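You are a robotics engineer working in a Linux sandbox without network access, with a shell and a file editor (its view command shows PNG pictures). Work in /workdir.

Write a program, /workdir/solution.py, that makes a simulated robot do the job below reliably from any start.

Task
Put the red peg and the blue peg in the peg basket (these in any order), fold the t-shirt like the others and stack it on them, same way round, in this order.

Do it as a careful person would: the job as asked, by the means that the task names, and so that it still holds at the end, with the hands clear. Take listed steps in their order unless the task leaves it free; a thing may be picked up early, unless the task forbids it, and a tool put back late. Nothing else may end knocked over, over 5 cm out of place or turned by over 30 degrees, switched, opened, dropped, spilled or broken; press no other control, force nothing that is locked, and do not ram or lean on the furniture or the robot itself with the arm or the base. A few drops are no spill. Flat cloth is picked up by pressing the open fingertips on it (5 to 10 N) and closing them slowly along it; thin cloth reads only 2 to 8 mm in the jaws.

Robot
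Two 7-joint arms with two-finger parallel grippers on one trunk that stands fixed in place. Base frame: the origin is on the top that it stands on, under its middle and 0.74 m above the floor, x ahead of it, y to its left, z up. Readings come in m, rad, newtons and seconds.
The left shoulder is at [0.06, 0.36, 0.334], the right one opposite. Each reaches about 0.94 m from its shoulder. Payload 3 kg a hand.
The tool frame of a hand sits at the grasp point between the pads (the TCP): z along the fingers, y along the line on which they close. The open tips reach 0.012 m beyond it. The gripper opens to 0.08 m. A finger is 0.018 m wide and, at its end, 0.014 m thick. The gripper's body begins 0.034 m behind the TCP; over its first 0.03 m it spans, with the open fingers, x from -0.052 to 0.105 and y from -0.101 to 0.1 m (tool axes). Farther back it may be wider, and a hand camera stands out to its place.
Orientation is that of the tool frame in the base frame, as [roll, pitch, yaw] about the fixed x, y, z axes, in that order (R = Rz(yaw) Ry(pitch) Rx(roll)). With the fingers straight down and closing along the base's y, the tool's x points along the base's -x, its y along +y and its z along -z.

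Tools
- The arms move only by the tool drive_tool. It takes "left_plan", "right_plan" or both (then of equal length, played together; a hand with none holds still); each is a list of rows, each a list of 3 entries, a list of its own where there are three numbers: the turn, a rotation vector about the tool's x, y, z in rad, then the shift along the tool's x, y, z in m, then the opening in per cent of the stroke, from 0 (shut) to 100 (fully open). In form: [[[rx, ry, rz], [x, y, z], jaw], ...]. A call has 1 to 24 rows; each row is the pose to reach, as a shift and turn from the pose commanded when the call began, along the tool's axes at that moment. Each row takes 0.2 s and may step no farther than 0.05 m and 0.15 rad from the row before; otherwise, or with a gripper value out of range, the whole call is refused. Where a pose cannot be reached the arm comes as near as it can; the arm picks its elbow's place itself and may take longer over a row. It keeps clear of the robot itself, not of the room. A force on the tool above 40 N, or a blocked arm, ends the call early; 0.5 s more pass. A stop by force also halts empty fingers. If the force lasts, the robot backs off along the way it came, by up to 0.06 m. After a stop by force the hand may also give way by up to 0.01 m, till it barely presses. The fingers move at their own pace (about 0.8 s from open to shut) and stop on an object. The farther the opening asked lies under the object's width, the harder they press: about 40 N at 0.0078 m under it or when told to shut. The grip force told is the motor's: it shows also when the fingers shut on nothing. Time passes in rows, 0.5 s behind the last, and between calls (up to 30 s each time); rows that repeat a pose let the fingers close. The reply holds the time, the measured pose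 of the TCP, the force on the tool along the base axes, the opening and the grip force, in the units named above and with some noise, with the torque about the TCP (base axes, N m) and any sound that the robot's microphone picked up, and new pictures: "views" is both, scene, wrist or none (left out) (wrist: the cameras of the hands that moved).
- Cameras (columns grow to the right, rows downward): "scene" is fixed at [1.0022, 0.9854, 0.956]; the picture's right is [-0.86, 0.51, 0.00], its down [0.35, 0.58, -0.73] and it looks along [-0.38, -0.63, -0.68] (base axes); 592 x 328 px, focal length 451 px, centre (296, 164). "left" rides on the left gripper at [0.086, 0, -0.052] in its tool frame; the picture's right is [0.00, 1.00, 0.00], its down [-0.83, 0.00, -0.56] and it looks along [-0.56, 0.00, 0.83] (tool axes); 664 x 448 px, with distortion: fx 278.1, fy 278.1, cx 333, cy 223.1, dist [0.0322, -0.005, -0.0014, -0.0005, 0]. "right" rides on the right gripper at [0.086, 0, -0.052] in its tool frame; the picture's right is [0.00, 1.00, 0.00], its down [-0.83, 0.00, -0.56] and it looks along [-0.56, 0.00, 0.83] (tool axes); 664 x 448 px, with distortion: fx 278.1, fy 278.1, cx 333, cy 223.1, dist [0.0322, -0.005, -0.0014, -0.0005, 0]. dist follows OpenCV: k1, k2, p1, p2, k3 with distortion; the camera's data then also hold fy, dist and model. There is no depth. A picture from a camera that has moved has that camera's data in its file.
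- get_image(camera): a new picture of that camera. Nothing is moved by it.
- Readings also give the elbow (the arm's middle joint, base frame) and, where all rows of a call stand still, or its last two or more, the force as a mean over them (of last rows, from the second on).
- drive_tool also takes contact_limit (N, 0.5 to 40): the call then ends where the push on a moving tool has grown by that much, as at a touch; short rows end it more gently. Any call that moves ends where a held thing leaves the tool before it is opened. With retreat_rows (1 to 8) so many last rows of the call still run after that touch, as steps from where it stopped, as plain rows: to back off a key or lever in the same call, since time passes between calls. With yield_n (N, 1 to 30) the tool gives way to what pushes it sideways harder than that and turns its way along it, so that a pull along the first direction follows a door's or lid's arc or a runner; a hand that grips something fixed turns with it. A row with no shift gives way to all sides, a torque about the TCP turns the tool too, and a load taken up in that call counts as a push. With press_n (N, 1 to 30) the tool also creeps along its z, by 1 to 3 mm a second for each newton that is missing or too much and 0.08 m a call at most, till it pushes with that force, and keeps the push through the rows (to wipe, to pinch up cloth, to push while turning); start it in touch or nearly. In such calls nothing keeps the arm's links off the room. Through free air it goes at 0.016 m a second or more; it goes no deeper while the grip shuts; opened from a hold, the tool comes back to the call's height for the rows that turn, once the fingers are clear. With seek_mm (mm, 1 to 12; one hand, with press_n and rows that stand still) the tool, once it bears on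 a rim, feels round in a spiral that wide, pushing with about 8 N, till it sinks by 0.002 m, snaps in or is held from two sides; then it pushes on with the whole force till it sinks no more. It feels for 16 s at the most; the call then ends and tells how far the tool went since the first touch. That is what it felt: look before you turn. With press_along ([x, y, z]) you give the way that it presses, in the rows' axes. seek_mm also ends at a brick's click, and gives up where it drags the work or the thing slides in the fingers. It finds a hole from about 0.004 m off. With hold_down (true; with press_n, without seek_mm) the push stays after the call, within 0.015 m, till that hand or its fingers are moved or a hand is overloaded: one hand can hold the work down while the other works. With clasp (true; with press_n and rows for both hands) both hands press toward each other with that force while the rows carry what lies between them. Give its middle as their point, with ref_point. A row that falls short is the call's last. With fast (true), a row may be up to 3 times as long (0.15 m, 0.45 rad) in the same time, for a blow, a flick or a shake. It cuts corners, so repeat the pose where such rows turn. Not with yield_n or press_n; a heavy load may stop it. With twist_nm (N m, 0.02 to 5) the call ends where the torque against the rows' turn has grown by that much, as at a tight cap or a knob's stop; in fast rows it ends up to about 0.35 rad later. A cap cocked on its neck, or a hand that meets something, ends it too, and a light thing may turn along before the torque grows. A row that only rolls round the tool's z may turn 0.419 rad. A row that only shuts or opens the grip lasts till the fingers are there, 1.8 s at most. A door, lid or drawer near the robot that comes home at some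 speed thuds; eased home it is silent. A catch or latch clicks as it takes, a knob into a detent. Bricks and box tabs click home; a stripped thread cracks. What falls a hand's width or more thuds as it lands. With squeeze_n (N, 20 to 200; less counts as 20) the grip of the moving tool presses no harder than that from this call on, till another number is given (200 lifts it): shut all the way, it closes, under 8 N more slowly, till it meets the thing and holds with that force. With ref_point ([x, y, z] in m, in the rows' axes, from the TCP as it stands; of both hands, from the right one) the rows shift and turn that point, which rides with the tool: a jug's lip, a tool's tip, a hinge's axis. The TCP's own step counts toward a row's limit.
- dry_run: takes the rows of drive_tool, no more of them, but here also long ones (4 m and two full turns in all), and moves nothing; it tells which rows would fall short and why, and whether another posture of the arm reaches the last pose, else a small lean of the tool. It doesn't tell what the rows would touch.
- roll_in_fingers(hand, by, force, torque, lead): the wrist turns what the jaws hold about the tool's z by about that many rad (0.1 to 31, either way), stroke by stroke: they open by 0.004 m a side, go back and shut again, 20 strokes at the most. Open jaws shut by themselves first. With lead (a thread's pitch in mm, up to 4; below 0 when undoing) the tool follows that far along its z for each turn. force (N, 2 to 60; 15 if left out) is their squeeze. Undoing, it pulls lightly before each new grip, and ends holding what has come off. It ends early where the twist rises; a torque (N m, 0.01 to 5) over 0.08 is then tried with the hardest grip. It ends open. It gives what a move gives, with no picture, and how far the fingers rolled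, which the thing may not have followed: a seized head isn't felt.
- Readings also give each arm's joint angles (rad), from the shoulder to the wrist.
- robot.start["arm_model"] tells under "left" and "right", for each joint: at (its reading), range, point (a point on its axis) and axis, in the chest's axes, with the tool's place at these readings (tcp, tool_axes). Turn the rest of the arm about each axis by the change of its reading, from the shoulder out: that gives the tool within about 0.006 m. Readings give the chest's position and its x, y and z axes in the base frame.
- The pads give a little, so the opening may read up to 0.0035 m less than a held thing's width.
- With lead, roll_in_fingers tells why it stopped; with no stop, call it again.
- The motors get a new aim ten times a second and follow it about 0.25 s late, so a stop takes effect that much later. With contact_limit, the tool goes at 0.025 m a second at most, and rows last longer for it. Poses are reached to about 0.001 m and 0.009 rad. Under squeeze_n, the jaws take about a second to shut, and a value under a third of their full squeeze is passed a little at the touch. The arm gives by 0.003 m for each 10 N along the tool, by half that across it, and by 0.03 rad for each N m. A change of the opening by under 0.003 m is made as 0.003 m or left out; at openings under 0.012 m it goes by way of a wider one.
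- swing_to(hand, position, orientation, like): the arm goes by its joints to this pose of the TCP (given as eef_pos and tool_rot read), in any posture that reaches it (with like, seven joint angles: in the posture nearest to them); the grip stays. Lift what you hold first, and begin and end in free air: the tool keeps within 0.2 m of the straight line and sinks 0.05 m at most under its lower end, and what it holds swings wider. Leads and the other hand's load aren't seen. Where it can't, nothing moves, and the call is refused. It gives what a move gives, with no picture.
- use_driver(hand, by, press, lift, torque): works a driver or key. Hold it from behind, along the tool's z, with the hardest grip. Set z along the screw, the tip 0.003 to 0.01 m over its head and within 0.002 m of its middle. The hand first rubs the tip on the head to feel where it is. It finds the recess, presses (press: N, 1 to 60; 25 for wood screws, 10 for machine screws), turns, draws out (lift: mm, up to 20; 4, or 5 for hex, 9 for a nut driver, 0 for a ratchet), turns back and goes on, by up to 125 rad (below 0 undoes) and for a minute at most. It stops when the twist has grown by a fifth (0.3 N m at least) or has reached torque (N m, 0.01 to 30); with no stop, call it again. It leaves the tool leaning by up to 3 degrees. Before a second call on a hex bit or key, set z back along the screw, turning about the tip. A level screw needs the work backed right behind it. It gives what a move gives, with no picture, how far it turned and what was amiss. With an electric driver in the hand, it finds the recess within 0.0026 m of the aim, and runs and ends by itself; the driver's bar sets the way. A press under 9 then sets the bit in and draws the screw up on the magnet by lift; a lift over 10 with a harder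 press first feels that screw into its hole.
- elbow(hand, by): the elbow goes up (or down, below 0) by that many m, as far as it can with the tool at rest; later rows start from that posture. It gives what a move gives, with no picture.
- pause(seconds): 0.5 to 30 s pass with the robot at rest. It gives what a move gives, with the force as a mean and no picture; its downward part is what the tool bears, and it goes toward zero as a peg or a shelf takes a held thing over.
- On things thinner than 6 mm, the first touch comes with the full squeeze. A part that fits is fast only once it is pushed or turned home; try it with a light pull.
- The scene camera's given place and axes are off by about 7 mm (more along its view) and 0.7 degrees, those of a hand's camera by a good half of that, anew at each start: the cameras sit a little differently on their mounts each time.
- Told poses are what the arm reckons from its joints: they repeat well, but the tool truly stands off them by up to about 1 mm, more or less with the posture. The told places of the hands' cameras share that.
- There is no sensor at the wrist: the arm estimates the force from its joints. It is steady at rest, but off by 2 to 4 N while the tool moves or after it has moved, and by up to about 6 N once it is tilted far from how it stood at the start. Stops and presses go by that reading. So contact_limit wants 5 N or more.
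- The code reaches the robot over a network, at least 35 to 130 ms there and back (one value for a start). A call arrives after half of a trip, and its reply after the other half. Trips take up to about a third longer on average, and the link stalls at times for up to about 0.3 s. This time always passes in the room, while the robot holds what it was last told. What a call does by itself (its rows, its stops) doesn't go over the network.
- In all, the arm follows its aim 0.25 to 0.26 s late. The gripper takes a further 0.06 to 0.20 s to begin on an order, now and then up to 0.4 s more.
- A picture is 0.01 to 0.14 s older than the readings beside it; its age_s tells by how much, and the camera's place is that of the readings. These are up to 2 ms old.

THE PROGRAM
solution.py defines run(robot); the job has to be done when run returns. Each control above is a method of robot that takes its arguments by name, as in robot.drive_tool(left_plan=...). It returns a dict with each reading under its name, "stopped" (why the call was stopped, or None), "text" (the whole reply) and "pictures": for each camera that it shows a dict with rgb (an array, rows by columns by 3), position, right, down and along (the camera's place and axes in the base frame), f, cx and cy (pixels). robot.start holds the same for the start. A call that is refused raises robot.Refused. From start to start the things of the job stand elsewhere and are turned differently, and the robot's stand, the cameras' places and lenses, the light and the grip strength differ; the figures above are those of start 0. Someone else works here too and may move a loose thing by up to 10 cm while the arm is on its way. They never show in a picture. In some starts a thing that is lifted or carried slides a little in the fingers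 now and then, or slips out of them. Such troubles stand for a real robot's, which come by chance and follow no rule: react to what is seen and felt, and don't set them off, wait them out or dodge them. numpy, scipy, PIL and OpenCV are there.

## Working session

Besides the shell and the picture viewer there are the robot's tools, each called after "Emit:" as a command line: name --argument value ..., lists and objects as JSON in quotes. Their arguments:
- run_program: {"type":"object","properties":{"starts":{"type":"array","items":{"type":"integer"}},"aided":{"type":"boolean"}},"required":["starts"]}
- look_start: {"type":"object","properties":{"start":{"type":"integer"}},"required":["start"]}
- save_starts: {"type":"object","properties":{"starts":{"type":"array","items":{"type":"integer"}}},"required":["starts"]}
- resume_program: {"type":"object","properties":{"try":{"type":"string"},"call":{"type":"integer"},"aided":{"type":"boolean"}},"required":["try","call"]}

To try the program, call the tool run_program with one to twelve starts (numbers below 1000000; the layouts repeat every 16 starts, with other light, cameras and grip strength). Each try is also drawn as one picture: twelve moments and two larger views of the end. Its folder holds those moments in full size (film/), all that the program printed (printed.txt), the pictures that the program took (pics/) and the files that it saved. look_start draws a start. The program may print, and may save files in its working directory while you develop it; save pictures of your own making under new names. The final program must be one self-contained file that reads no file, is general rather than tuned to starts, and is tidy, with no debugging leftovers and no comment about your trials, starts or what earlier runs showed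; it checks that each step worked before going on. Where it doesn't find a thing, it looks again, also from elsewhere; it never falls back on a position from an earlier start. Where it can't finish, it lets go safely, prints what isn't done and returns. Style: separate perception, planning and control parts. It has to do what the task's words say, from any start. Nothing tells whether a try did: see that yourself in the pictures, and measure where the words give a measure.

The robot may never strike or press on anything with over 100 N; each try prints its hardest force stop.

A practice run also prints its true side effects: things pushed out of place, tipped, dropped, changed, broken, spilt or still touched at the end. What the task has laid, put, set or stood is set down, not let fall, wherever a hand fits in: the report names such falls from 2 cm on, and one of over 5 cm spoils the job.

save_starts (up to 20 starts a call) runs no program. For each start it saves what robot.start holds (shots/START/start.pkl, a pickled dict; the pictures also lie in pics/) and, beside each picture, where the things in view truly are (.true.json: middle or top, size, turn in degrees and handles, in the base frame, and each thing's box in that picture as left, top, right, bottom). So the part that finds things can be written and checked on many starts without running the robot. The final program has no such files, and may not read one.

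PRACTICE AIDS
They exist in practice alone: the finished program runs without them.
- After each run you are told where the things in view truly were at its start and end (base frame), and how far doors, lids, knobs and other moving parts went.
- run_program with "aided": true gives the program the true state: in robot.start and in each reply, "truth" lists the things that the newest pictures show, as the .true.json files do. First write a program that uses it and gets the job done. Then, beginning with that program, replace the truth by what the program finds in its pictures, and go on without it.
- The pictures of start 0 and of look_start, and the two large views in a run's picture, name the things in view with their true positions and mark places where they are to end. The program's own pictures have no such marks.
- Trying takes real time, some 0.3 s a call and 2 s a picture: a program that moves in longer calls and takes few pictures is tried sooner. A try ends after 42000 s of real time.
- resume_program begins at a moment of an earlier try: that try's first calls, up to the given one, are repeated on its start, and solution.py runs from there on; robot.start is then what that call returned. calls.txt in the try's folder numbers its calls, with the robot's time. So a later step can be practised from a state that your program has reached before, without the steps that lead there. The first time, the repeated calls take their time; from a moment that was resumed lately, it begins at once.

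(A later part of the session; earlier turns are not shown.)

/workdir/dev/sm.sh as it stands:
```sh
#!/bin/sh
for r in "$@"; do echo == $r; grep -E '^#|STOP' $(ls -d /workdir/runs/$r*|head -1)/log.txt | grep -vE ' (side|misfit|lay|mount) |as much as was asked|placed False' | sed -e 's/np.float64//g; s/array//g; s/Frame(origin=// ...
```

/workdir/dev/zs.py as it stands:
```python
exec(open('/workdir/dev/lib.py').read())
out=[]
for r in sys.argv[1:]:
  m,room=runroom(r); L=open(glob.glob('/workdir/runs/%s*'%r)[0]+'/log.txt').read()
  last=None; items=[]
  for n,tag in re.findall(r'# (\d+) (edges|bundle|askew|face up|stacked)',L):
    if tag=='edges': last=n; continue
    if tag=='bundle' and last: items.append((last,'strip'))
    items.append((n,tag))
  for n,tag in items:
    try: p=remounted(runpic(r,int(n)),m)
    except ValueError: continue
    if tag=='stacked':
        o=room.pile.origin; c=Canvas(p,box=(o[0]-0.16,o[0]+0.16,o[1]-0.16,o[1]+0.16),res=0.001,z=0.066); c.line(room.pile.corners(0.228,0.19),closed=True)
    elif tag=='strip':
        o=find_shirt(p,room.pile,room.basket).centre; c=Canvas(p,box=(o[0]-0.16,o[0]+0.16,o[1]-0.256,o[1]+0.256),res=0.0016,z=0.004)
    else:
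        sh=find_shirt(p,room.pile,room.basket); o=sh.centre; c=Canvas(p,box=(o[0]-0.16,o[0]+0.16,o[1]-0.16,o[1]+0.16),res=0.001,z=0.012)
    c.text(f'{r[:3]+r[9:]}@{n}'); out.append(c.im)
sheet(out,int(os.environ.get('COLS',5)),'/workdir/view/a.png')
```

```bash
cd /workdir && cat src/b_perception.py
```

```text
# ======================================================================================
# Perception
# ======================================================================================

class TopView:
    """A camera picture resampled onto a level plane at a given height."""

    def __init__(self, picture, height, box=(-0.2, 1.06, -0.56, 0.22), cell=0.002):
        self.picture, self.height, self.cell = picture, height, cell
        self.corner = vec(box[0], box[2])
        self.places = np.dstack(np.meshgrid(np.arange(box[0], box[1], cell), np.arange(box[2], box[3], cell)))
        self.eye = BASE_TO_TABLE @ picture["position"]
        rgb, self.seen = self._resample(self.places)
        self.red, self.green, self.blue = np.log(cv2.GaussianBlur(rgb, (0, 0), 0.8) + 4).transpose(2, 0, 1)
        wood_yellow, wood_red = self._wood_colour()
        self.yellowness = self.green - self.blue - wood_yellow
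        self.redness = self.red - self.green - wood_red

    def _resample(self, places):
        pic = self.picture
        rays = np.dstack([places, np.full(places.shape[:2], self.height)]) - self.eye
        x, y, z = (rays @ (BASE_TO_TABLE @ pic[axis]) for axis in ("right", "down", "along"))
        x, y = x / np.maximum(z, 1e-3), y / np.maximum(z, 1e-3)
        k1, k2, p1, p2, k3 = pic["dist"] if pic.get("dist") is not None else np.zeros(5)
        r2 = np.minimum(x * x + y * y, 4.0)
        gain = 1 + r2 * (k1 + r2 * (k2 + r2 * k3))
        col = pic["cx"] + pic["f"] * (x * gain + 2 * p1 * x * y + p2 * (r2 + 2 * x * x))
        row = pic["cy"] + pic.get("fy", pic["f"]) * (y * gain + p1 * (r2 + 2 * y * y) + 2 * p2 * x * y)
        rows, cols = pic["rgb"].shape[:2]
        seen = (z > 0.01) & (col > 1) & (col < cols - 2) & (row > 1) & (row < rows - 2)
        col, row = (np.where(seen, c, -9).astype(np.float32) for c in (col, row))
        return cv2.remap(pic["rgb"].astype(np.float32), col, row, cv2.INTER_LINEAR), seen

    def _wood_colour(self):
        """Colour ratios of the bare table in this picture, which carry the camera's colour cast."""
        table = np.dstack(np.meshgrid(np.arange(0.05, 1.0, 0.01), np.arange(FRONT_EDGE + 0.02, 0.12, 0.01)))
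        rgb, seen = self._resample(table)
        red, green, blue = np.log(rgb[seen] + 4).T
        warm = (green - blue > 0.15) & (red - green > 0.08)
        if warm.sum() < 20:
            return 0.4, 0.25
        wood = warm & (green - blue < np.percentile((green - blue)[warm], 15) + 0.2)
        return np.median((green - blue)[wood]), np.median((red - green)[wood])

    def cells(self, places):
        return np.round((np.asarray(places) - self.corner) / self.cell).astype(np.int32)

    def sample(self, mask, places):
        col, row = np.moveaxis(self.cells(places), -1, 0)
        inside = (col >= 0) & (col < mask.shape[1]) & (row >= 0) & (row < mask.shape[0])
        return mask[np.where(inside, row, 0), np.where(inside, col, 0)] & inside

    def silhouette(self, footprint, top):
        """The cells that an upright body with this footprint covers in the picture."""
        layers = [self.eye[:2] + (footprint - self.eye[:2]) * (self.eye[2] - self.height) / (self.eye[2] - z)
                  for z in (0.0, top)]
        mask = np.zeros(self.seen.shape, np.uint8)
        return cv2.fillConvexPoly(mask, cv2.convexHull(self.cells(np.vstack(layers))), 1) > 0

    def blobs(self, mask, least_area):
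        labels, count = ndimage.label(mask)
        areas = np.bincount(labels.ravel(), minlength=count + 1)[1:] * self.cell ** 2
        return [labels == i + 1 for i in np.argsort(-areas) if areas[i] >= least_area]

    def disc(self, radius):
        return cv2.getStructuringElement(cv2.MORPH_ELLIPSE, (2 * int(round(radius / self.cell)) + 1,) * 2)

    def opened(self, mask, radius):
        return cv2.morphologyEx(mask.astype(np.uint8), cv2.MORPH_OPEN, self.disc(radius)) > 0

    def closed(self, mask, radius):
        return cv2.morphologyEx(mask.astype(np.uint8), cv2.MORPH_CLOSE, self.disc(radius)) > 0

    def cloth(self):
        return self.opened(self.seen & (self.yellowness > 0.46) & (self.redness < 0.3), 0.004)


@dataclass
class Peg:
    place: np.ndarray
    axis: float


def peg_patches(picture, colour, least_area):
    view = TopView(picture, PEG_MIDDLE, box=(0.3, 1.06, -0.52, 0.2), cell=0.0012)
    if colour == "red":
        mask = (view.redness > 0.42) & (view.yellowness < 0.25)
    else:
        mask = (view.redness < -0.4) & (view.yellowness < -0.55)
    return [view.places[blob] for blob in view.blobs(view.closed(mask & view.seen, 0.005), least_area)]


def peg_lies_in(picture, colour, basket):
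    patches = peg_patches(picture, colour, 1e-4)
    return bool(patches) and norm(patches[0].mean(0) - basket) < BASKET_RADIUS - 0.015


def find_peg(picture, colour):
    for places in peg_patches(picture, colour, 2.5e-4):
        axis = np.linalg.eigh(np.cov(places.T))[1][:, 1]
        frame = Frame(places.mean(0), heading(axis))
        a, b = frame.local(places)
        if 0.045 < np.ptp(a) < 0.1 and np.ptp(b) < 0.045:
            return Peg(frame.place((a.min() + a.max()) / 2, 0.0), frame.angle)
    return None


def find_basket(picture, least_score=0.5):
    """The centre of the basket's rim: the place round which edges form a circle of its size."""
    view = TopView(picture, BASKET_RIM, box=(0.5, 1.06, -0.5, 0.14), cell=0.0015)
    edges = 0
    for channel in (view.green, view.yellowness):
        smooth = cv2.GaussianBlur(channel.astype(np.float32), (0, 0), 1.0)
        slope = np.gradient(smooth, axis=1) + 1j * np.gradient(smooth, axis=0)
        edges = edges + slope ** 2
    edges = edges / (np.abs(edges) + 0.012 ** 2) * ndimage.binary_erosion(view.seen, iterations=5)
    steps = np.arange(-45, 46) * view.cell
    offsets = steps[None, :] + 1j * steps[:, None]
    ring = np.exp(-0.5 * ((np.abs(offsets) - (BASKET_RADIUS - 0.004)) / 0.003) ** 2)
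    score = signal.fftconvolve(edges, ring * np.exp(-2j * np.angle(offsets)) / ring.sum(), mode="same").real
    best = np.unravel_index(np.argmax(score), score.shape)
    if score[best] < least_score:
        return None
    weights = np.maximum(score - 0.8 * score[best], 0) * (np.linalg.norm(view.places - view.places[best], axis=2) < 0.01)
    return np.tensordot(weights, view.places, 2) / weights.sum()


def camera_axes(picture):
    return np.column_stack([picture[axis] for axis in ("right", "down", "along")])


def remounted(picture, mount):
    """The picture with its camera shifted by mount[:3] and turned by mount[3:], in the camera's axes."""
    axes = camera_axes(picture)
    right, down, along = (axes @ Rotation.from_rotvec(mount[3:]).as_matrix()).T
    return dict(picture, position=picture["position"] + axes @ mount[:3], right=right, down=down, along=along)


def fit_mount(sightings):
    """How a camera sits on its mount, from lists of (picture, point seen), one list for each landmark."""
    def moved(picture, point, mount):
        true = remounted(picture, mount)
        ray = camera_axes(true) @ camera_axes(picture).T @ (BASE_TO_TABLE.T @ point - picture["position"])
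        return (true["position"] + ray * (point[2] - true["position"][2]) / ray[2])[:2]

    def errors(scaled):
        mount = scaled * spread
        places = [np.array([moved(*sighting, mount) for sighting in landmark]) for landmark in sightings if landmark]
        scatter = np.concatenate([(group - np.median(group, axis=0)).ravel() for group in places] + [[]]) / 0.001
        return np.concatenate([scaled, np.sign(scatter) * np.sqrt(9 * np.log1p(scatter ** 2 / 9))])

    spread = np.repeat([0.003, 0.006], 3)
    return optimize.least_squares(errors, np.zeros(6)).x * spread


class Outline:
    """A piece of cloth as it lies, seen from above."""

    def __init__(self, view, piece):
        self.view = view
        self.mask = ndimage.binary_fill_holes(piece)
        cloth = piece & view.cloth()
        self.places = view.places[self.mask]
        self.area = len(self.places) * view.cell ** 2
        self.centre = self.places.mean(0)
        contour = max(cv2.findContours(self.mask.astype(np.uint8), cv2.RETR_EXTERNAL, cv2.CHAIN_APPROX_NONE)[0], key=len)
        self.border = ndimage.gaussian_filter1d(view.corner + contour[:, 0] * view.cell, 1.5, axis=0, mode="wrap")
        dark = self.mask & (view.yellowness < 0.25) & (view.green < np.median(view.green[cloth]) - 0.45)
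        prints = view.blobs(view.opened(dark, 0.006), 0.0012)
        self.print_place = view.places[prints[0]].mean(0) if prints else None

    def covers(self, places):
        return self.view.sample(self.mask, places)

    def near(self, place, radius):
        return self.places[np.linalg.norm(self.places - place, axis=1) < radius]

    def thickest_place(self):
        depth = ndimage.distance_transform_edt(self.mask)
        return self.view.places[np.unravel_index(np.argmax(depth), depth.shape)]

    def farthest(self, way):
        return self.border[np.argmax(self.border @ way)]

    def tip_pairs(self):
        """Pairs of the outline's outermost corners, those that lie farthest apart first."""
        hull = cv2.convexHull(self.border.astype(np.float32))
        tips = cv2.approxPolyDP(hull, 0.008, True)[:, 0].astype(float)
        return sorted(itertools.combinations(tips, 2), key=lambda pair: -norm(pair[0] - pair[1]))

    def length(self):
        return norm(np.subtract(*self.tip_pairs()[0]))

    def inward(self, place, radius=0.035):
        """The way into the cloth from a point on its border."""
        return unit(self.near(place, radius).mean(0) - place)

    def sides(self, frame, a_from, a_to):
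        """Where the cloth ends on the left and on the right (b), typically, within a band of a."""
        a, b = frame.local(self.places)
        rows = [b[np.abs(a - level) < 0.002] for level in np.arange(a_from, a_to, 0.005)]
        rows = [(row.min(), row.max()) for row in rows if len(row)]
        return np.median(rows, axis=0) if rows else np.zeros(2)

    def extent(self, frame, b_from, b_to):
        """Where the cloth begins and ends (a), typically, within a band of b."""
        return self.sides(Frame(frame.origin, frame.angle + np.pi / 2), -b_to, -b_from)

    def box(self, collar_way):
        """The smallest rectangle round the cloth, its a axis toward collar_way: frame, length, width."""
        centre, _, degrees = cv2.minAreaRect(self.border.astype(np.float32))
        angle = max(np.radians(degrees + 90 * np.arange(4)), key=lambda x: direction(x) @ collar_way)
        frame = Frame(vec(*centre), wrap(angle))
        a, b = frame.local(self.border)
        return frame, np.ptp(a), np.ptp(b)


def end_of(cloth, collar_way):
    """The frame in the middle of a folded shirt's edge that is farthest from the collar, and that edge's width."""
    frame = cloth.box(collar_way)[0]
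    levels, bands = np.arange(0.03, 0.19, 0.01), np.arange(-0.05, 0.051, 0.01)
    for _ in range(3):
        edge = cloth.extent(frame, -0.05, 0.05)[0]
        sides = np.array([cloth.sides(frame, edge + a - 0.004, edge + a + 0.004) for a in levels])
        ends = [cloth.extent(frame, b - 0.004, b + 0.004)[0] for b in bands]
        veer = stats.theilslopes(sides.mean(1), levels).slope - stats.theilslopes(ends, bands).slope
        frame = Frame(frame.place(edge, np.median(sides[:5].mean(1))), frame.angle - veer / 2)
    return frame, float(np.median(np.ptp(sides[:5], axis=1)))


def find_pile(picture):
    """The frame of the folded shirts: their middle, with a toward the collars."""
    view = TopView(picture, PILE_TOP - 0.004, box=(-0.25, 0.45, -0.54, 0.04))
    for blob in view.blobs(view.closed(view.cloth(), 0.006), 0.025):
        pile = Outline(view, blob)
        if pile.print_place is not None:
            frame, length, width = pile.box(pile.centre - pile.print_place)
            if abs(length - FOLDED_LENGTH) < 0.035 and abs(width - FOLDED_WIDTH - 0.015) < 0.035:
                return Frame(frame.place(0.0, frame.local(pile.print_place)[1]), frame.angle)
    return None


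def find_shirt(picture, pile, basket, height=0.004):
    """The loose shirt: the yellow cloth that is neither the pile nor the basket."""
    view = TopView(picture, height)
    rim = basket + (BASKET_RADIUS + 0.01) * direction(np.linspace(0, 2 * np.pi, 24)).T
    others = view.silhouette(rim, BASKET_RIM)
    others |= view.silhouette(pile.corners(FOLDED_LENGTH + 0.04, FOLDED_WIDTH + 0.045), PILE_TOP)
    cloth = view.opened(view.cloth() & ~others, 0.004)
    pieces = view.blobs(view.closed(cloth, 0.012), 0.008)
    return Outline(view, pieces[0]) if pieces else None


def find_hem(shirt):
    """The frame of the hem, if the outline has a straight edge of its length with square corners."""
    a, b = np.meshgrid(np.arange(-0.042, 0.15, 0.006), np.arange(-0.219, 0.22, 0.006))
    model = (a > 0) & (np.abs(b) < HEM_WIDTH / 2)
    soft = cv2.GaussianBlur(shirt.mask.astype(np.float32), (0, 0), 2)

    def misfit(guess):
        col, row = np.moveaxis((Frame(guess[:2], guess[2]).place(a, b) - shirt.view.corner) / shirt.view.cell, -1, 0)
        seen = cv2.remap(soft, col.astype(np.float32), row.astype(np.float32), cv2.INTER_LINEAR)
        return np.abs(seen - model).sum() / model.sum()

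    corners = cv2.approxPolyDP(shirt.border.astype(np.float32), 0.012, True)[:, 0].astype(float)
    guesses = [vec(*(p + q) / 2, heading(perp(q - p))) for p in corners for q in corners if 0.25 < norm(q - p) < 0.4]
    fits = [optimize.minimize(misfit, guess, method="Nelder-Mead",
                              options=dict(initial_simplex=guess + np.vstack([np.zeros(3), np.diag([0.01, 0.01, 0.06])]),
                                           xatol=5e-4, fatol=1e-3))
            for guess in sorted(guesses, key=misfit)[:3]]
    best = min(fits, key=lambda fit: fit.fun, default=None)
    log('misfit', best and round(best.fun, 3), 'area', round(shirt.area, 3), 'length', round(shirt.length(), 3), shirt.print_place)  #DEV
    if best is None or shirt.area < 0.085 or best.fun > 0.125:
        return None
    return Frame(best.x[:2], wrap(best.x[2]))


def faces_up(shirt, hem):
    """Whether the chest print shows where the hem says it would."""
    if shirt.print_place is None:
        return False
    a, b = hem.local(shirt.print_place)
    return 0.2 < a < 0.35 and abs(b) < 0.06


def unevenness(shirt, hem):
    """By how much the body of the shirt falls short, at worst, of lying fully open."""
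    widths = [np.ptp(shirt.sides(hem, a, a + 0.05)) for a in (0.02, 0.1, 0.18)]
    bands = ((-0.13, -0.09, 0.432), (-0.07, -0.04, 0.455), (0.04, 0.07, 0.455), (0.09, 0.13, 0.432))
    sleeves = np.abs(shirt.sides(hem, 0.31, 0.36))
    return max(HEM_WIDTH - 0.005 - min(widths), (0.205 - sleeves.min()) / 2,
               *(top - shirt.extent(hem, b0, b1)[1] for b0, b1, top in bands))


def flap_corners(shirt, held):
    """The corner that hung lowest between two held points, and the held end that is farther from it."""
    ends = [shirt.farthest(way) for way in (unit(held[0] - held[1]), unit(held[1] - held[0]))]
    tip = shirt.farthest(vec(0, -1))
    return tip, max(ends, key=lambda end: norm(end - tip))


def side_edges(shirt, hem, side):
    """How far the far (+1) or near (-1) edge is from the middle at the hem, at the waist and at the sleeves."""
    return np.array([side * shirt.sides(hem, *band)[(side + 1) // 2] for band in ((0.02, 0.07), (0.17, 0.25), (0.31, 0.38))])


def side_point(shirt, hem, side, part):
    """The point of the far (+1) or near (-1) edge at the cuff, or just above the hem's corner."""
    a, b = hem.local(shirt.border)
    if part == "cuff":
        return shirt.border[np.argmax(np.where((a > 0.26) & (a < 0.4), side * b - 0.7 * np.abs(a - 0.322), -1))]
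    corner = a[np.argmax(side * b - 1.5 * a)]
    return hem.place(corner + 0.022, shirt.sides(hem, corner + 0.01, corner + 0.033)[(side + 1) // 2])


def misfolding(bundle, collar_way):
    """By how much a folded shirt's outline differs from the size of the others."""
    frame, width = end_of(bundle, collar_way)
    a, b = frame.local(bundle.border)
    log('size', round(np.ptp(a), 3), round(np.ptp(b), 3), round(width, 3), round(frame.angle - heading(collar_way), 2))  #DEV
    return max(abs(np.ptp(a) - FOLDED_LENGTH), np.ptp(b) - FOLDED_WIDTH, FOLDED_WIDTH - width)


def misplacement(picture, pile):
    """By how much the top shirt is off the pile's middle or reaches over its edges; None if no pile shows."""
    view = TopView(picture, PILE_TOP + 0.009, box=(-0.25, 0.45, -0.54, 0.04))
    blobs = view.blobs(view.closed(view.cloth(), 0.006), 0.025)
    if not blobs:
        return None
    stack = Outline(view, blobs[0])
    if stack.print_place is None:
        return np.inf
    a, b = pile.local(stack.border)
    offset = vec(*pile.local(stack.print_place)) - vec(FOLDED_LENGTH / 2 - PRINT_FROM_COLLAR, 0)
    log('stacked', offset.round(3), np.round([-a.min() - FOLDED_LENGTH / 2, a.max() - FOLDED_LENGTH / 2, -b.min() - FOLDED_WIDTH / 2, b.max() - FOLDED_WIDTH / 2], 3))  #DEV
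    return max(np.abs(a).max() - FOLDED_LENGTH / 2, np.abs(b).max() - FOLDED_WIDTH / 2, *np.abs(offset))
```

```bash
cd /workdir; ls dev; cat dev/mk.sh; cat dev/log.py; cat dev/r5.py; cat dev/r7.py; cat dev/rooms.py; cat dev/w2.py
```

```text
base.py
ctl.py
e1.py
e2.py
e3.py
e4.py
e5.py
e6.py
e7.py
e8.py
ed.py
ends.py
fs.py
kin.py
km.py
last.py
lay.py
lg.sh
lib.py
lk.py
log.py
mc.py
mk.sh
mock.py
pics.py
pinches.py
r1.py
r2.py
r3.py
r4.py
r4b.py
r5.py
r6.py
r7.py
reach.py
rooms.py
rooms_.py
seq.py
sf.py
sm.sh
stk.py
strip.py
tops.py
var.py
vis.py
w1.py
w2.py
zs.py
#!/bin/sh
cd /workdir && cat src/*.py dev/log.py "$@" > solution.py


# ---- dev logging
_call = Arms.call
_count = [0]
def _logged(self, control, **arguments):
    reply = _call(self, control, **arguments); _count[0] += 1
    with open('log.txt', 'a') as f:
        f.write(f"{_count[0]} {control} t={self.readings['time_s']:.1f} " + ' '.join(
            f"{h[0]}:{np.round(self.pose(h).point, 3).tolist()} y{self.pose(h).yaw:.2f} o{self.opening(h) * 1e3:.1f} F{np.round(self.readings[h + '_ft_force']).astype(int).tolist()} q{np.round(self.readings[h + '_joint angles'], 1).tolist()}" for h in HANDS).replace(', ', ',')
            + (f" STOP {reply['stopped']}" if reply.get('stopped') else '')
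            + ''.join(' | ' + l[:200] for l in reply['text'].split('\n') if 'short' in l or 'sound' in l.lower() or 'heard' in l) + '\n')
    return reply
Arms.call = _logged
def log(*a):
    with open('log.txt', 'a') as f: f.write(f'# {_count[0]} ' + ' '.join(str(x) for x in a) + '\n')
def tee(arms, tag=''):
    if 'truth' not in arms.robot.start: return
    r = arms.robot.get_image(camera='scene')
    t = [t for t in r.get('truth', []) if 'shirt' in t['name'] and 'own_corners' in t]
    if not t: print(tag, 'unseen'); return
    t = t[0]
    l, rr = arms.pose('left').point, arms.pose('right').point
    mid = (l + rr) / 2; x = unit((l - rr)[:2]); y = perp(x)
    f = lambda p: (lambda q: [round(float(v), 3) for v in (q[:2] @ x, q[:2] @ y, q[2] + mid[2])])(BASE_TO_TABLE @ p - mid)
    print(tag, 'z', round(mid[2], 3), 'hem', f(t['own_corners'][0]), f(t['own_corners'][1]), 'neck', f(t['neck']))
def run(robot):
    key, arms, room = resumed(robot)
    try:
        shirt = find_shirt(remounted(robot.start['pictures']['left'], arms.mount), room.pile, room.basket)
        if shirt.area > 0.12: shirt = Folding(arms, room).do(shirt, find_hem(shirt))
        Stacking(arms, room).do(shirt)
    except Setback as s:
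        arms.robot.get_image(camera='scene'); recover(arms, room, s); look_at_shirt(arms, room)
def qs(arms): return '/'.join(','.join(f"{arms.readings[h + '_joint angles'][k]:.2f}" for k in (0, 1, 2)) for h in HANDS[:1]) + ('SHORT' if 'short' in arms.readings['text'] else '')
def run(robot):
    arms = Arms(robot); arms.go_home()
    for k, (u, v, deg) in enumerate(((.112,-.274,82),(.033,-.258,65),(.126,-.254,72),(.112,-.274,82),(.033,-.258,65),(-.002,-.243,88),(.105,-.274,104))):
        pile = Frame(vec(u, v), np.radians(deg)); span = 0.154 - grip_shift(pile) * 2 / 3; along = direction(FACE_UP + np.pi / 2)
        grips = pair_at(vec(0.52, -0.395), FACE_UP, span, 0.022, ASIDE, 0.13 * along)
        notes = []
        try:
            arms.move({h: [grips[h].at_height(0.14), grips[h]] for h in HANDS}); notes.append(qs(arms))
            legs = way_to_pile(pile, grips, along)
            arms.move(paths_through([pair_at(vec(0.52, -0.395) + 0.01 * along, FACE_UP, span, 0.06, (0.35, 0.0))])); notes.append(qs(arms))
            if k in (3, 4):
                for _ in range(2):
                    q = np.array(arms.readings['left_joint angles']); like = q + np.array([0.3, 0, -0.3, 0, 0.3, 0, -0.2])
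                    arms.call('swing_to', hand='left', position=list(arms.readings['left_eef_pos']), orientation=list(arms.readings['left_tool_rot']), like=like.tolist()); notes.append('S' + qs(arms))
            else:
                for _ in range(2):
                    arms.call('elbow', hand='left', by=0.2); notes.append('E' + qs(arms))
            for leg in [legs[0][1:]] + legs[1:]:
                arms.move(paths_through(leg), step=0.027); notes.append(qs(arms))
            arms.move({h: [arms.pose(h).shifted(-0.015 * pile.along, 0.05)] for h in HANDS})
        except Setback as s: notes.append('FAIL ' + str(s)[:170])
        print(u, v, deg, ' '.join(notes).replace(', ', ','))
        arms.go_home()
# writes dev/rooms_.py: known rooms for resumes, keyed by the times of the pictures
import glob,re,os
out=[]
for d in sorted(glob.glob('/workdir/runs/0*')):
    if not os.path.exists(d+'/log.txt') or int(os.path.basename(d)[:3])<29: continue
    L=open(d+'/log.txt').read(); m=re.search(r'mount (\[.*?\])',L); r=re.search(r'(Room\(.*\))',L)
    if m and r: out.append((os.path.basename(d),m.group(1),r.group(1).replace('array','np.array'),[float(x) for x in re.findall(r'get_image t=([\d.]+)',L)]))
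open('/workdir/dev/rooms_.py','w').write('ROOMS = [\n'+''.join(f'({n!r},{m},{r},{t}),\n' for n,m,r,t in out)+''']
def resumed(robot):
    arms = Arms(robot); pic = robot.start['pictures']['left']; pile = find_pile(pic); basket = find_basket(pic); t = robot.start['time_s']
    n, m, room, _ = min(ROOMS, key=lambda r: (norm(basket - r[2].basket) if basket is not None else 0) + (norm(pile.origin - r[2].pile.origin) if pile else 0) + 0.01 * min([1] + [abs(t - x) for x in r[3]]))
    arms.mount = np.array(m); log('resumed', n, t); log('mount', m); log(room)
    return n, arms, room
''')
SLACKS = (0.03,)
PegWork.do = lambda self: []
VARIANTS = [(0.12, 0.53), (0.12, 0.555), (0.0, 0.5), (0.12, 0.53)]
_lays = []
_hem_lay = hem_lay
def hem_lay(room, grips):
    global SWING_WAY, SWING_HEIGHT
    SWING_WAY, SWING_HEIGHT = VARIANTS[len(_lays) % 4]; _lays.append(1); log('variant', SWING_WAY, SWING_HEIGHT)
    return _hem_lay(room, grips)
_ready = Spreading.lies_ready
def _lies_ready(self, shirt, hem):
    if len(_lays) < 4: self.hem_lays = min(self.hem_lays, 1)
    elif self.hem_lays: self.hem_lays = max(self.hem_lays, 3)
    return _ready(self, shirt, hem) and len(_lays) >= 4
Spreading.lies_ready = _lies_ready
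_la = Spreading.lay_anew
def _lay_anew(self, shirt, hem):
    if self.arms.readings['time_s'] > 300: raise SystemError
    return _la(self, shirt, hem)
Spreading.lay_anew = _lay_anew
_run = run
def run(robot):
    with contextlib.suppress(SystemError): _run(robot)
```

```bash
cd /workdir && cat dev/mc.py; cat /tmp/m3.py; cat dev/lib.py; ls runs | tail -20
```

```text
import sys,re,os,glob; sys.path.insert(0,'/workdir/dev'); from kin import *; import kin
os.makedirs('/tmp/mock',exist_ok=True); os.chdir('/tmp/mock')
exec(''.join(open(f).read() for f in sorted(glob.glob('/workdir/src/*.py'))))
def log(*a): pass
def tee(*a): pass
def fresh():
    r=kin.Robot({})
    for h in HANDS:
        a=r.arm[h]; pose=HOMES[h][0]; a.q=a.ik(np.array(HOMES[h][1]),BASE_TO_TABLE.T@pose.point,BASE_TO_TABLE.T@pose.axes(),{},100)
    r.start.update(r.sync()); return r
def stats_(r):
    o={}
    for h in HANDS:
        T=[t for t in r.trace if t[0]==h]
        if not T: continue
        P=np.array([t[3]@BASE_TO_TABLE.T for t in T]); Q=np.array([t[1] for t in T])
        seg=np.concatenate([P[:,i]+(P[:,j]-P[:,i])*k for i,j in ((1,3),(3,5),(5,6)) for k in np.linspace(0,1,6)])
        o[h]=(P[:,2:4,1].max(),np.linalg.norm(seg[:,:2],axis=1).min(),np.abs(Q[:,2]).max(),max(t[2] for t in T),P[:,2:4,0].min())
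    return o
room=Room(Frame(vec(0.1,-0.265),1.5),vec(0.8,-0.2))
exec(open('/workdir/dev/mc.py').read())
def log(*a): print(*a,end=' ')
P=[(.114,-.274,82),(.105,-.274,104),(.093,-.249,84),(.038,-.259,63),(.061,-.272,90),(.089,-.249,98),(.06,-.248,67),(.104,-.245,97),(-.005,-.243,88),(.12,-.269,67),(.126,-.254,72),(.018,-.255,104)]
q=lambda r: ','.join(f'{x:.1f}' for x in r.arm['left'].q[[1,2,5,6]])+'/'+','.join(f'{x:.1f}' for x in r.arm['right'].q[[1,2,3]])
r=fresh(); arms=Arms(r); g=pinch_pair(vec(0.39,-0.115),vec(0.522,-0.115),vec(0,-1),0.13,SPLAY,0.046)
arms.move({h: [g[h].at_height(0.14), g[h]] for h in HANDS}); print(q(r))
for leg in way_face_up(g,vec(0,-1)):
    for p in leg: arms.move(paths_through([p]),step=0.027); print(q(r),round(stretch('right',p['right']),2),end='  ')
print()
for u,v,deg in P:
    r=fresh(); arms=Arms(r); pile = Frame(vec(u, v), np.radians(deg)); inw=direction(ASKEW+np.pi/2)
    g=pair_at(RELAY,ASKEW+np.pi,0.132,0.02,SPLAY,0.13*inw); arms.move(paths_through(way_across(g)+[g])); out=[]
    for leg in way_to_pile(pile, g, inw):
        arms.move(paths_through(leg), step=0.027); out.append(q(r))
    off={h:way_off(arms.pose(h),pile.along) for h in HANDS}; low=(leg[-1]['left'].point+HAND_BODY@leg[-1]['left'].axes().T)[:,2].min()
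    print(u,deg,'off gap',round(min(map(mast_gap,off['right'])),3),round(min(map(mast_gap,off['left']+[leg[-1]['left']])),3),'low',round(low,3),'\n   ',' '.join(out), [np.round(stats_(r)[h][1],2).item() for h in HANDS])
import sys,glob,os,time; sys.path.insert(0,'/workdir/dev')
import vis; from vis import load,sheet,topuv,json
from PIL import Image
def log(*a): pass
exec(''.join(open(f).read() for f in sorted(glob.glob('/workdir/src/[abc]_*.py'))))
def lefts(run): return [x for x in sorted(glob.glob(f'/workdir/runs/{run}/pics/*left.png')) if not os.path.basename(x).startswith('000_')]
def truth(s):
    T={}
    for f in glob.glob(f'/workdir/shots/{s%16}/pics/*.true.json'):
        for t in json.load(open(f))['things']:
            if 'centre' in t and (t['name'] not in T or t['centre'][2]>T[t['name']]['centre'][2]): T[t['name']]=dict(t,uv=(BASE_TO_TABLE@t['centre'])[:2])
    return T
class Canvas:
    def __init__(s,pic,box=(0.1,0.86,-0.52,0.18),res=0.002,z=0.004):
        s.box,s.res=box,res; s.im=topuv(pic,*box,res=res,z=z,grid=False)
    def px(s,p): p=np.asarray(p); return np.stack([(p[...,0]-s.box[0])/s.res,(s.box[3]-p[...,1])/s.res],-1).round().astype(np.int32)
    def line(s,pts,c=(0,255,255),closed=False): cv2.polylines(s.im,[s.px(np.array(pts))],closed,c,1)
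    def dot(s,p,c=(255,0,0)): cv2.circle(s.im,tuple(int(x) for x in s.px(p)),3,c,-1)
    def text(s,t,row=0): cv2.putText(s.im,t,(3,14+14*row),0,0.45,(255,255,255),1)
import re
def runpic(run,n):
    d=glob.glob('/workdir/runs/%s*'%run)[0]
    calls=[int(l.split()[0]) for l in open(d+'/log.txt') if 'get_image' in l and l[0]!='#']
    fs=[f for f in sorted(glob.glob(d+'/pics/*left.png')) if not os.path.basename(f).startswith('000_')]
    return load(fs[len(fs)-len(calls)+calls.index(n)])
def runroom(run):
    L=open(glob.glob('/workdir/runs/%s*'%run)[0]+'/log.txt').read()
    m=np.array(eval(re.search(r'mount (\[.*?\])',L).group(1))); array=np.array
    return m, eval(re.search(r'(Room\(.*\))',L).group(1))
034_start10
035_start58
036_start58
037_start58
038_start58
039_start58
040_start10
041_start10
042_start58
043_start58
044_start10
045_start77
045_start78
045_start80
045_start83
046_start10
047_start82
047_start85
047_start87
047_start90
```

```bash
cd /workdir && python3 dev/zs.py 047_start90 045_start78 && sh dev/sm.sh 047_start90 | tail -40
```

```text
== 047_start90
13 Room(pile=([-0.00900012, -0.2423587 ]), angle=(1.525736173782974)), basket=([ 0.80174712, -0.19973871]));15 None 0 0 0;21 heap 0 0 0;32 line 1 0 0;44 diagonal 1 0 0;50 variant 0.12 0.53;57 hem 1 1 0;57 un -0.0;63 variant 0.12 0.555;71 hem 1 2 0;71 un -0.003;77 variant 0.0 0.5;83 hem 1 2 0;83 un -0.0;89 variant 0.12 0.53;96 hem 1 2 0;96 un -0.0;96 flat;96 edges [0.175, 0.176, 0.213];105 edges [0.159, 0.108, 0.095];115 edges [0.087, 0.098, 0.095];115 edges [0.171, 0.17, 0.203];126 edges [0.086, 0.09, 0.087];139 bundle;139 size 0.239 0.197 0.189 0.03;153 askew;153 size 0.235 0.196 0.191 0.04;171 face up;171 size 0.239 0.225 0.192 0.03;190 stacked [0.011 0.013] [0.006 0.009 0.03  0.017];
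```

View /workdir/view/a.png

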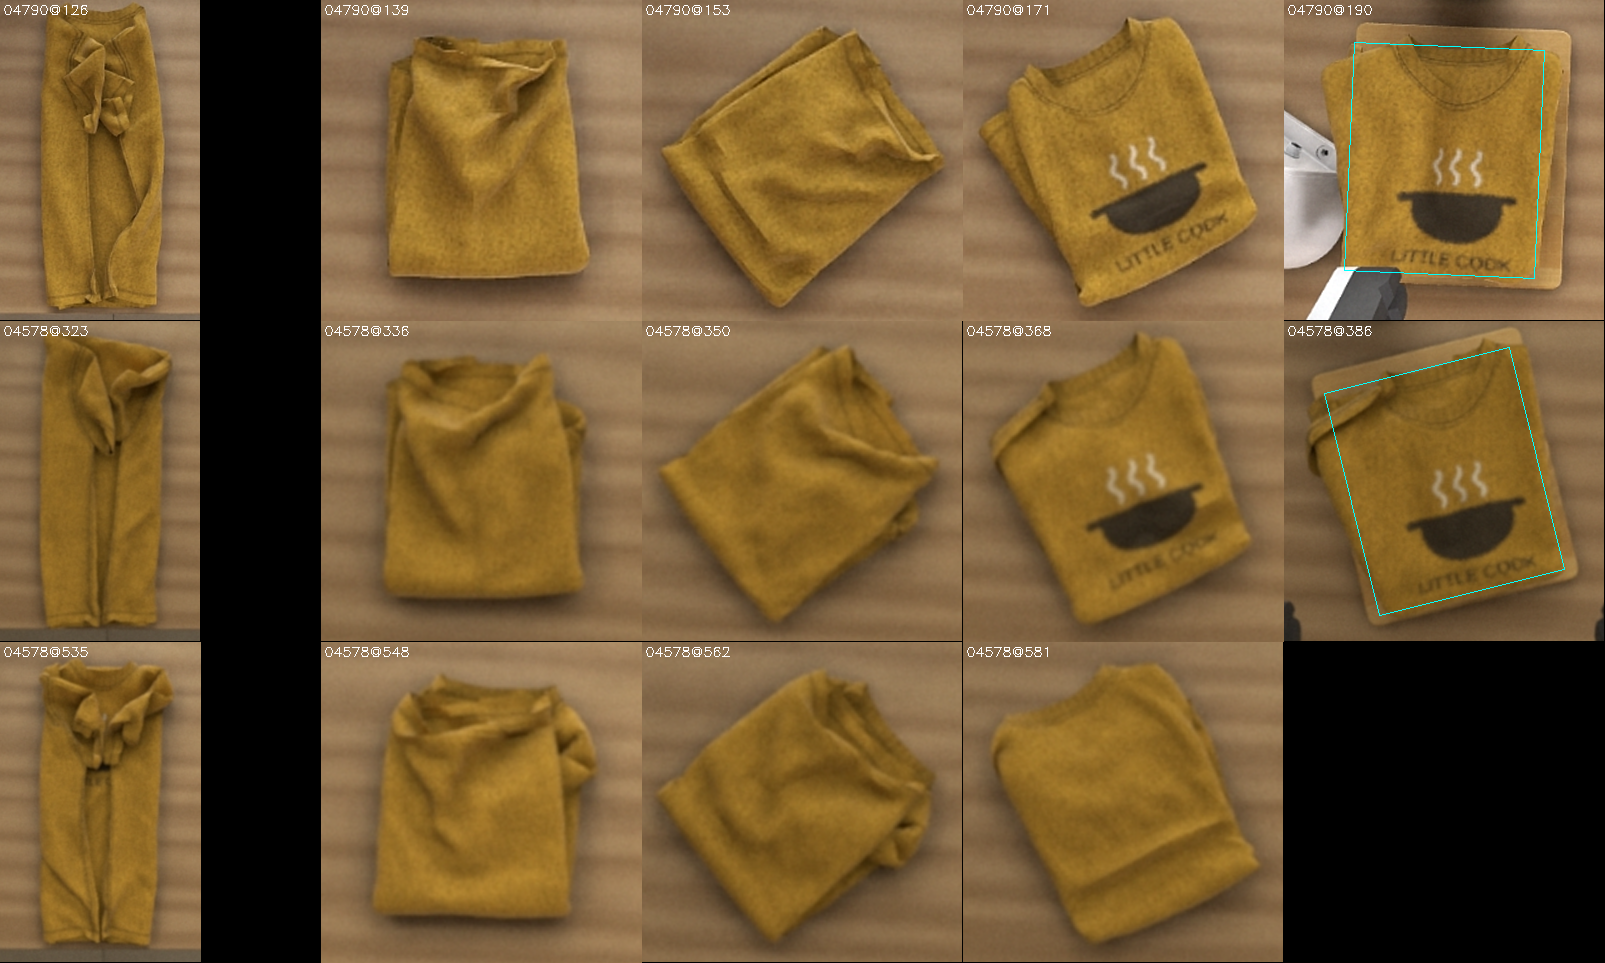

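```bash
cd /workdir && cat dev/kin.py && python3 /tmp/m3.py
```

```text
import pickle, numpy as np
from scipy.spatial.transform import Rotation as Ro
START=pickle.load(open('/workdir/shots/10/start.pkl','rb'))
def rot(ax,t):
    K=np.array([[0,-ax[2],ax[1]],[ax[2],0,-ax[0]],[-ax[1],ax[0],0]]); return np.eye(3)+np.sin(t)*K+(1-np.cos(t))*K@K
class Arm:
    def __init__(s,h):
        m=START['arm_model'][h]; s.at=np.array(m['at']); s.rng=np.array(m['range']); s.P=np.array(m['point'])+[0,0,0.3341]
        s.A=np.array(m['axis']); s.A/=np.linalg.norm(s.A,axis=1)[:,None]; s.tcp=np.array(m['tcp'])+[0,0,0.3341]
        s.R0=Ro.from_matrix(np.array(m['tool_axes']).T).as_matrix(); s.q=s.at.copy()
    def fk(s,q):
        R=np.eye(3); t=np.zeros(3); P=[];A=[]
        for i in range(7):
            P.append(R@s.P[i]+t); A.append(R@s.A[i]); r=rot(s.A[i],q[i]-s.at[i]); t=R@(s.P[i]-r@s.P[i])+t; R=R@r
        p=R@s.tcp+t; P=np.array(P);A=np.array(A)
        return p,R@s.R0,np.vstack([np.cross(A,p-P).T,A.T]),P
    def ik(s,q,p,R,par,its=30):
        q=q.copy(); q0=q.copy(); W=np.array(par.get('w',[1]*7),float)
        for k in range(its):
            pp,RR,J,_=s.fk(q); e=np.r_[p-pp,Ro.from_matrix(R@RR.T).as_rotvec()]
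            if np.abs(e).max()<1e-4 and k>=par.get('min',0): break
            Jw=J/W; Jp=Jw.T@np.linalg.inv(J@Jw.T+par.get('d',1e-4)*np.eye(6)); dq=Jp@e
            if par.get('k'):
                dq+=(np.eye(7)-Jp@J)@(par['k']*(par['ref'](s,q0)-q))
            dq*=min(1,0.2/np.abs(dq).max()); q=np.clip(q+dq,s.rng[:,0],s.rng[:,1])
        return q
class Robot:
    class Refused(Exception): pass
    def __init__(s,par={}):
        s.arm={h:Arm(h) for h in ('left','right')}; s.par=par; s.st={k:v for k,v in START.items() if k!='pictures'}; s.start=dict(START); s.trace=[]
    def sync(s):
        for h,a in s.arm.items():
            p,R,_,P=a.fk(a.q); s.st[h+'_eef_pos']=p.tolist(); s.st[h+'_tool_rot']=Ro.from_matrix(R).as_euler('xyz').tolist(); s.st[h+'_joint angles']=a.q.tolist(); s.st[h+'_elbow']=P[3].tolist()
        return dict(s.st,stopped=None,text='')
    def drive_tool(s,left_plan=None,right_plan=None,**k):
        for h,plan in (('left',left_plan),('right',right_plan)):
            if plan is None: continue
            a=s.arm[h]; p0,R0,_,_=a.fk(a.q)
            for r,p,j in plan:
                goal=p0+R0@p; a.q=a.ik(a.q,goal,R0@Ro.from_rotvec(r).as_matrix(),s.par); f=a.fk(a.q); s.trace.append((h,a.q.copy(),np.linalg.norm(f[0]-goal),f[3]))
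            s.st[h+'_opening']=max(j*0.0008,0.003)
        return s.sync()
    def swing_to(s,hand,position,orientation,like):
        a=s.arm[hand]; a.q=a.ik(np.array(like),np.array(position),Ro.from_euler('xyz',orientation).as_matrix(),{},100); return s.sync()
    def elbow(s,**k): return s.sync()
    def pause(s,**k): return s.sync()
0.4,-0.1,0.4,-3.1/0.8,0.3,1.9
0.2,-0.2,0.6,-2.6/0.6,0.4,2.1 0.49  -0.0,-0.3,0.9,-2.4/0.4,0.7,2.2 0.47  -0.1,-0.3,1.2,-2.5/0.2,0.8,2.1 0.49  0.0,-0.4,1.3,-3.1/0.8,0.6,1.1 0.68  0.1,-0.4,1.2,-3.1/0.8,0.5,1.3 0.66  0.3,-0.3,1.1,-2.9/0.6,0.6,1.7 0.57  0.5,-0.2,1.1,-2.7/0.6,0.4,2.0 0.5  0.7,-0.2,1.0,-2.7/0.7,0.3,2.1 0.48  0.8,-0.1,1.1,-2.8/0.7,0.2,2.1 0.48  
lay [ 0.  -0.2] 0.228 0.072 [0.1, 0.1, 0.14, 0.22, 0.2, 0.12, 0.1] 0.114 82 off gap 0.068 0.197 low 0.072 
    0.4,-1.1,1.3,-2.0/-0.2,0.0,2.5 0.5,-0.9,1.2,-2.0/-0.8,0.1,2.9 0.3,-0.7,0.4,-2.8/0.0,0.8,2.9 [0.18, 0.17]
lay [ 0.  -0.2] 0.23 0.076 [0.1, 0.1, 0.1, 0.22, 0.3, 0.32, 0.26] 0.105 104 off gap 0.077 0.116 low 0.055 
    0.4,-1.1,1.3,-2.0/-0.2,0.0,2.5 0.4,-1.1,1.0,-1.7/-0.6,0.0,2.8 0.3,-0.8,0.4,-2.7/-0.1,0.7,3.0 [0.15, 0.18]
lay [0.  0.1] 0.228 0.052 [0.1, 0.1, 0.24, 0.32, 0.34, 0.3, 0.18] 0.093 84 off gap 0.05 0.172 low 0.066 
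    0.4,-1.1,1.3,-2.0/-0.2,0.0,2.5 0.4,-1.0,1.1,-1.9/-0.9,0.1,3.0 0.3,-0.8,0.7,-2.3/-0.0,0.5,3.0 [0.18, 0.16]
lay [-0.3 -0.1] 0.228 0.056 [0.1, 0.46, 0.54, 0.54, 0.5, 0.36, 0.12] 0.038 63 off gap 0.056 0.193 low 0.073 
    0.4,-1.1,1.3,-2.0/-0.2,0.0,2.5 0.5,-0.7,1.2,-2.4/-1.0,0.3,3.0 0.4,-0.7,0.6,-2.7/-0.1,1.0,3.0 [0.16, 0.15]
lay [ 0.  -0.2] 0.228 0.059 [0.1, 0.12, 0.32, 0.42, 0.46, 0.42, 0.28] 0.061 90 off gap 0.057 0.127 low 0.052 
    0.4,-1.1,1.3,-2.0/-0.2,0.0,2.5 0.5,-0.9,1.1,-1.8/-1.0,0.0,3.0 0.3,-0.7,0.5,-2.8/-0.1,0.7,3.0 [0.16, 0.16]
lay [ 0.  -0.1] 0.229 0.054 [0.1, 0.1, 0.16, 0.28, 0.34, 0.32, 0.24] 0.089 98 off gap 0.049 0.115 low 0.06 
    0.4,-1.1,1.3,-2.0/-0.2,0.0,2.5 0.4,-1.1,1.0,-1.7/-0.8,0.1,2.9 0.2,-0.8,0.4,-2.5/-0.1,0.7,3.0 [0.16, 0.15]
lay [-0.15 -0.1 ] 0.228 0.055 [0.1, 0.36, 0.44, 0.46, 0.4, 0.26, 0.1] 0.06 67 off gap 0.056 0.189 low 0.075 
    0.4,-1.1,1.3,-2.0/-0.2,0.0,2.5 0.5,-0.8,1.2,-2.2/-1.0,0.2,3.0 0.3,-0.7,0.5,-2.6/-0.0,0.9,2.9 [0.17, 0.14]
lay [ 0.  -0.1] 0.228 0.052 [0.1, 0.1, 0.12, 0.22, 0.26, 0.24, 0.14] 0.104 97 off gap 0.048 0.128 low 0.071 
    0.4,-1.1,1.3,-2.0/-0.2,0.0,2.5 0.3,-1.1,1.0,-1.7/-0.8,0.1,2.9 0.2,-0.8,0.3,-2.4/-0.0,0.7,3.0 [0.16, 0.15]
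lay [0.  0.2] 0.227 0.053 [0.1, 0.46, 0.64, 0.76, 0.78, 0.78, 0.7] -0.005 88 off gap 0.046 0.1 low 0.01 
    0.4,-1.1,1.3,-2.0/-0.2,0.0,2.5 0.4,-0.8,1.1,-2.0/-1.0,0.1,3.0 0.4,-0.7,1.1,-2.5/0.0,0.6,2.9 [0.16, 0.17]
lay [ 0.  -0.2] 0.228 0.078 [0.1, 0.12, 0.2, 0.2, 0.12, 0.1, 0.1] 0.12 67 off gap 0.075 0.247 low 0.072 
    0.4,-1.1,1.3,-2.0/-0.2,0.0,2.5 0.6,-0.8,1.3,-2.1/-1.0,0.1,3.0 0.3,-0.7,0.5,-2.9/0.2,0.8,2.8 [0.17, 0.18]
lay [ 0.  -0.2] 0.228 0.068 [0.1, 0.1, 0.16, 0.16, 0.1, 0.1, 0.1] 0.126 72 off gap 0.067 0.231 low 0.072 
    0.4,-1.1,1.3,-2.0/-0.2,0.0,2.5 0.5,-0.9,1.2,-2.1/-0.9,0.1,3.0 0.3,-0.7,0.5,-2.9/0.2,0.8,2.7 [0.18, 0.17]
lay [ 0.  -0.1] 0.229 0.056 [0.1, 0.2, 0.44, 0.6, 0.66, 0.66, 0.58] 0.018 104 off gap 0.056 0.052 low 0.024 
    0.4,-1.1,1.3,-2.0/-0.2,0.0,2.5 0.3,-1.0,0.9,-1.6/-1.0,0.0,3.0 0.3,-0.7,0.7,-2.8/-0.1,0.7,3.0 [0.14, 0.16]
```

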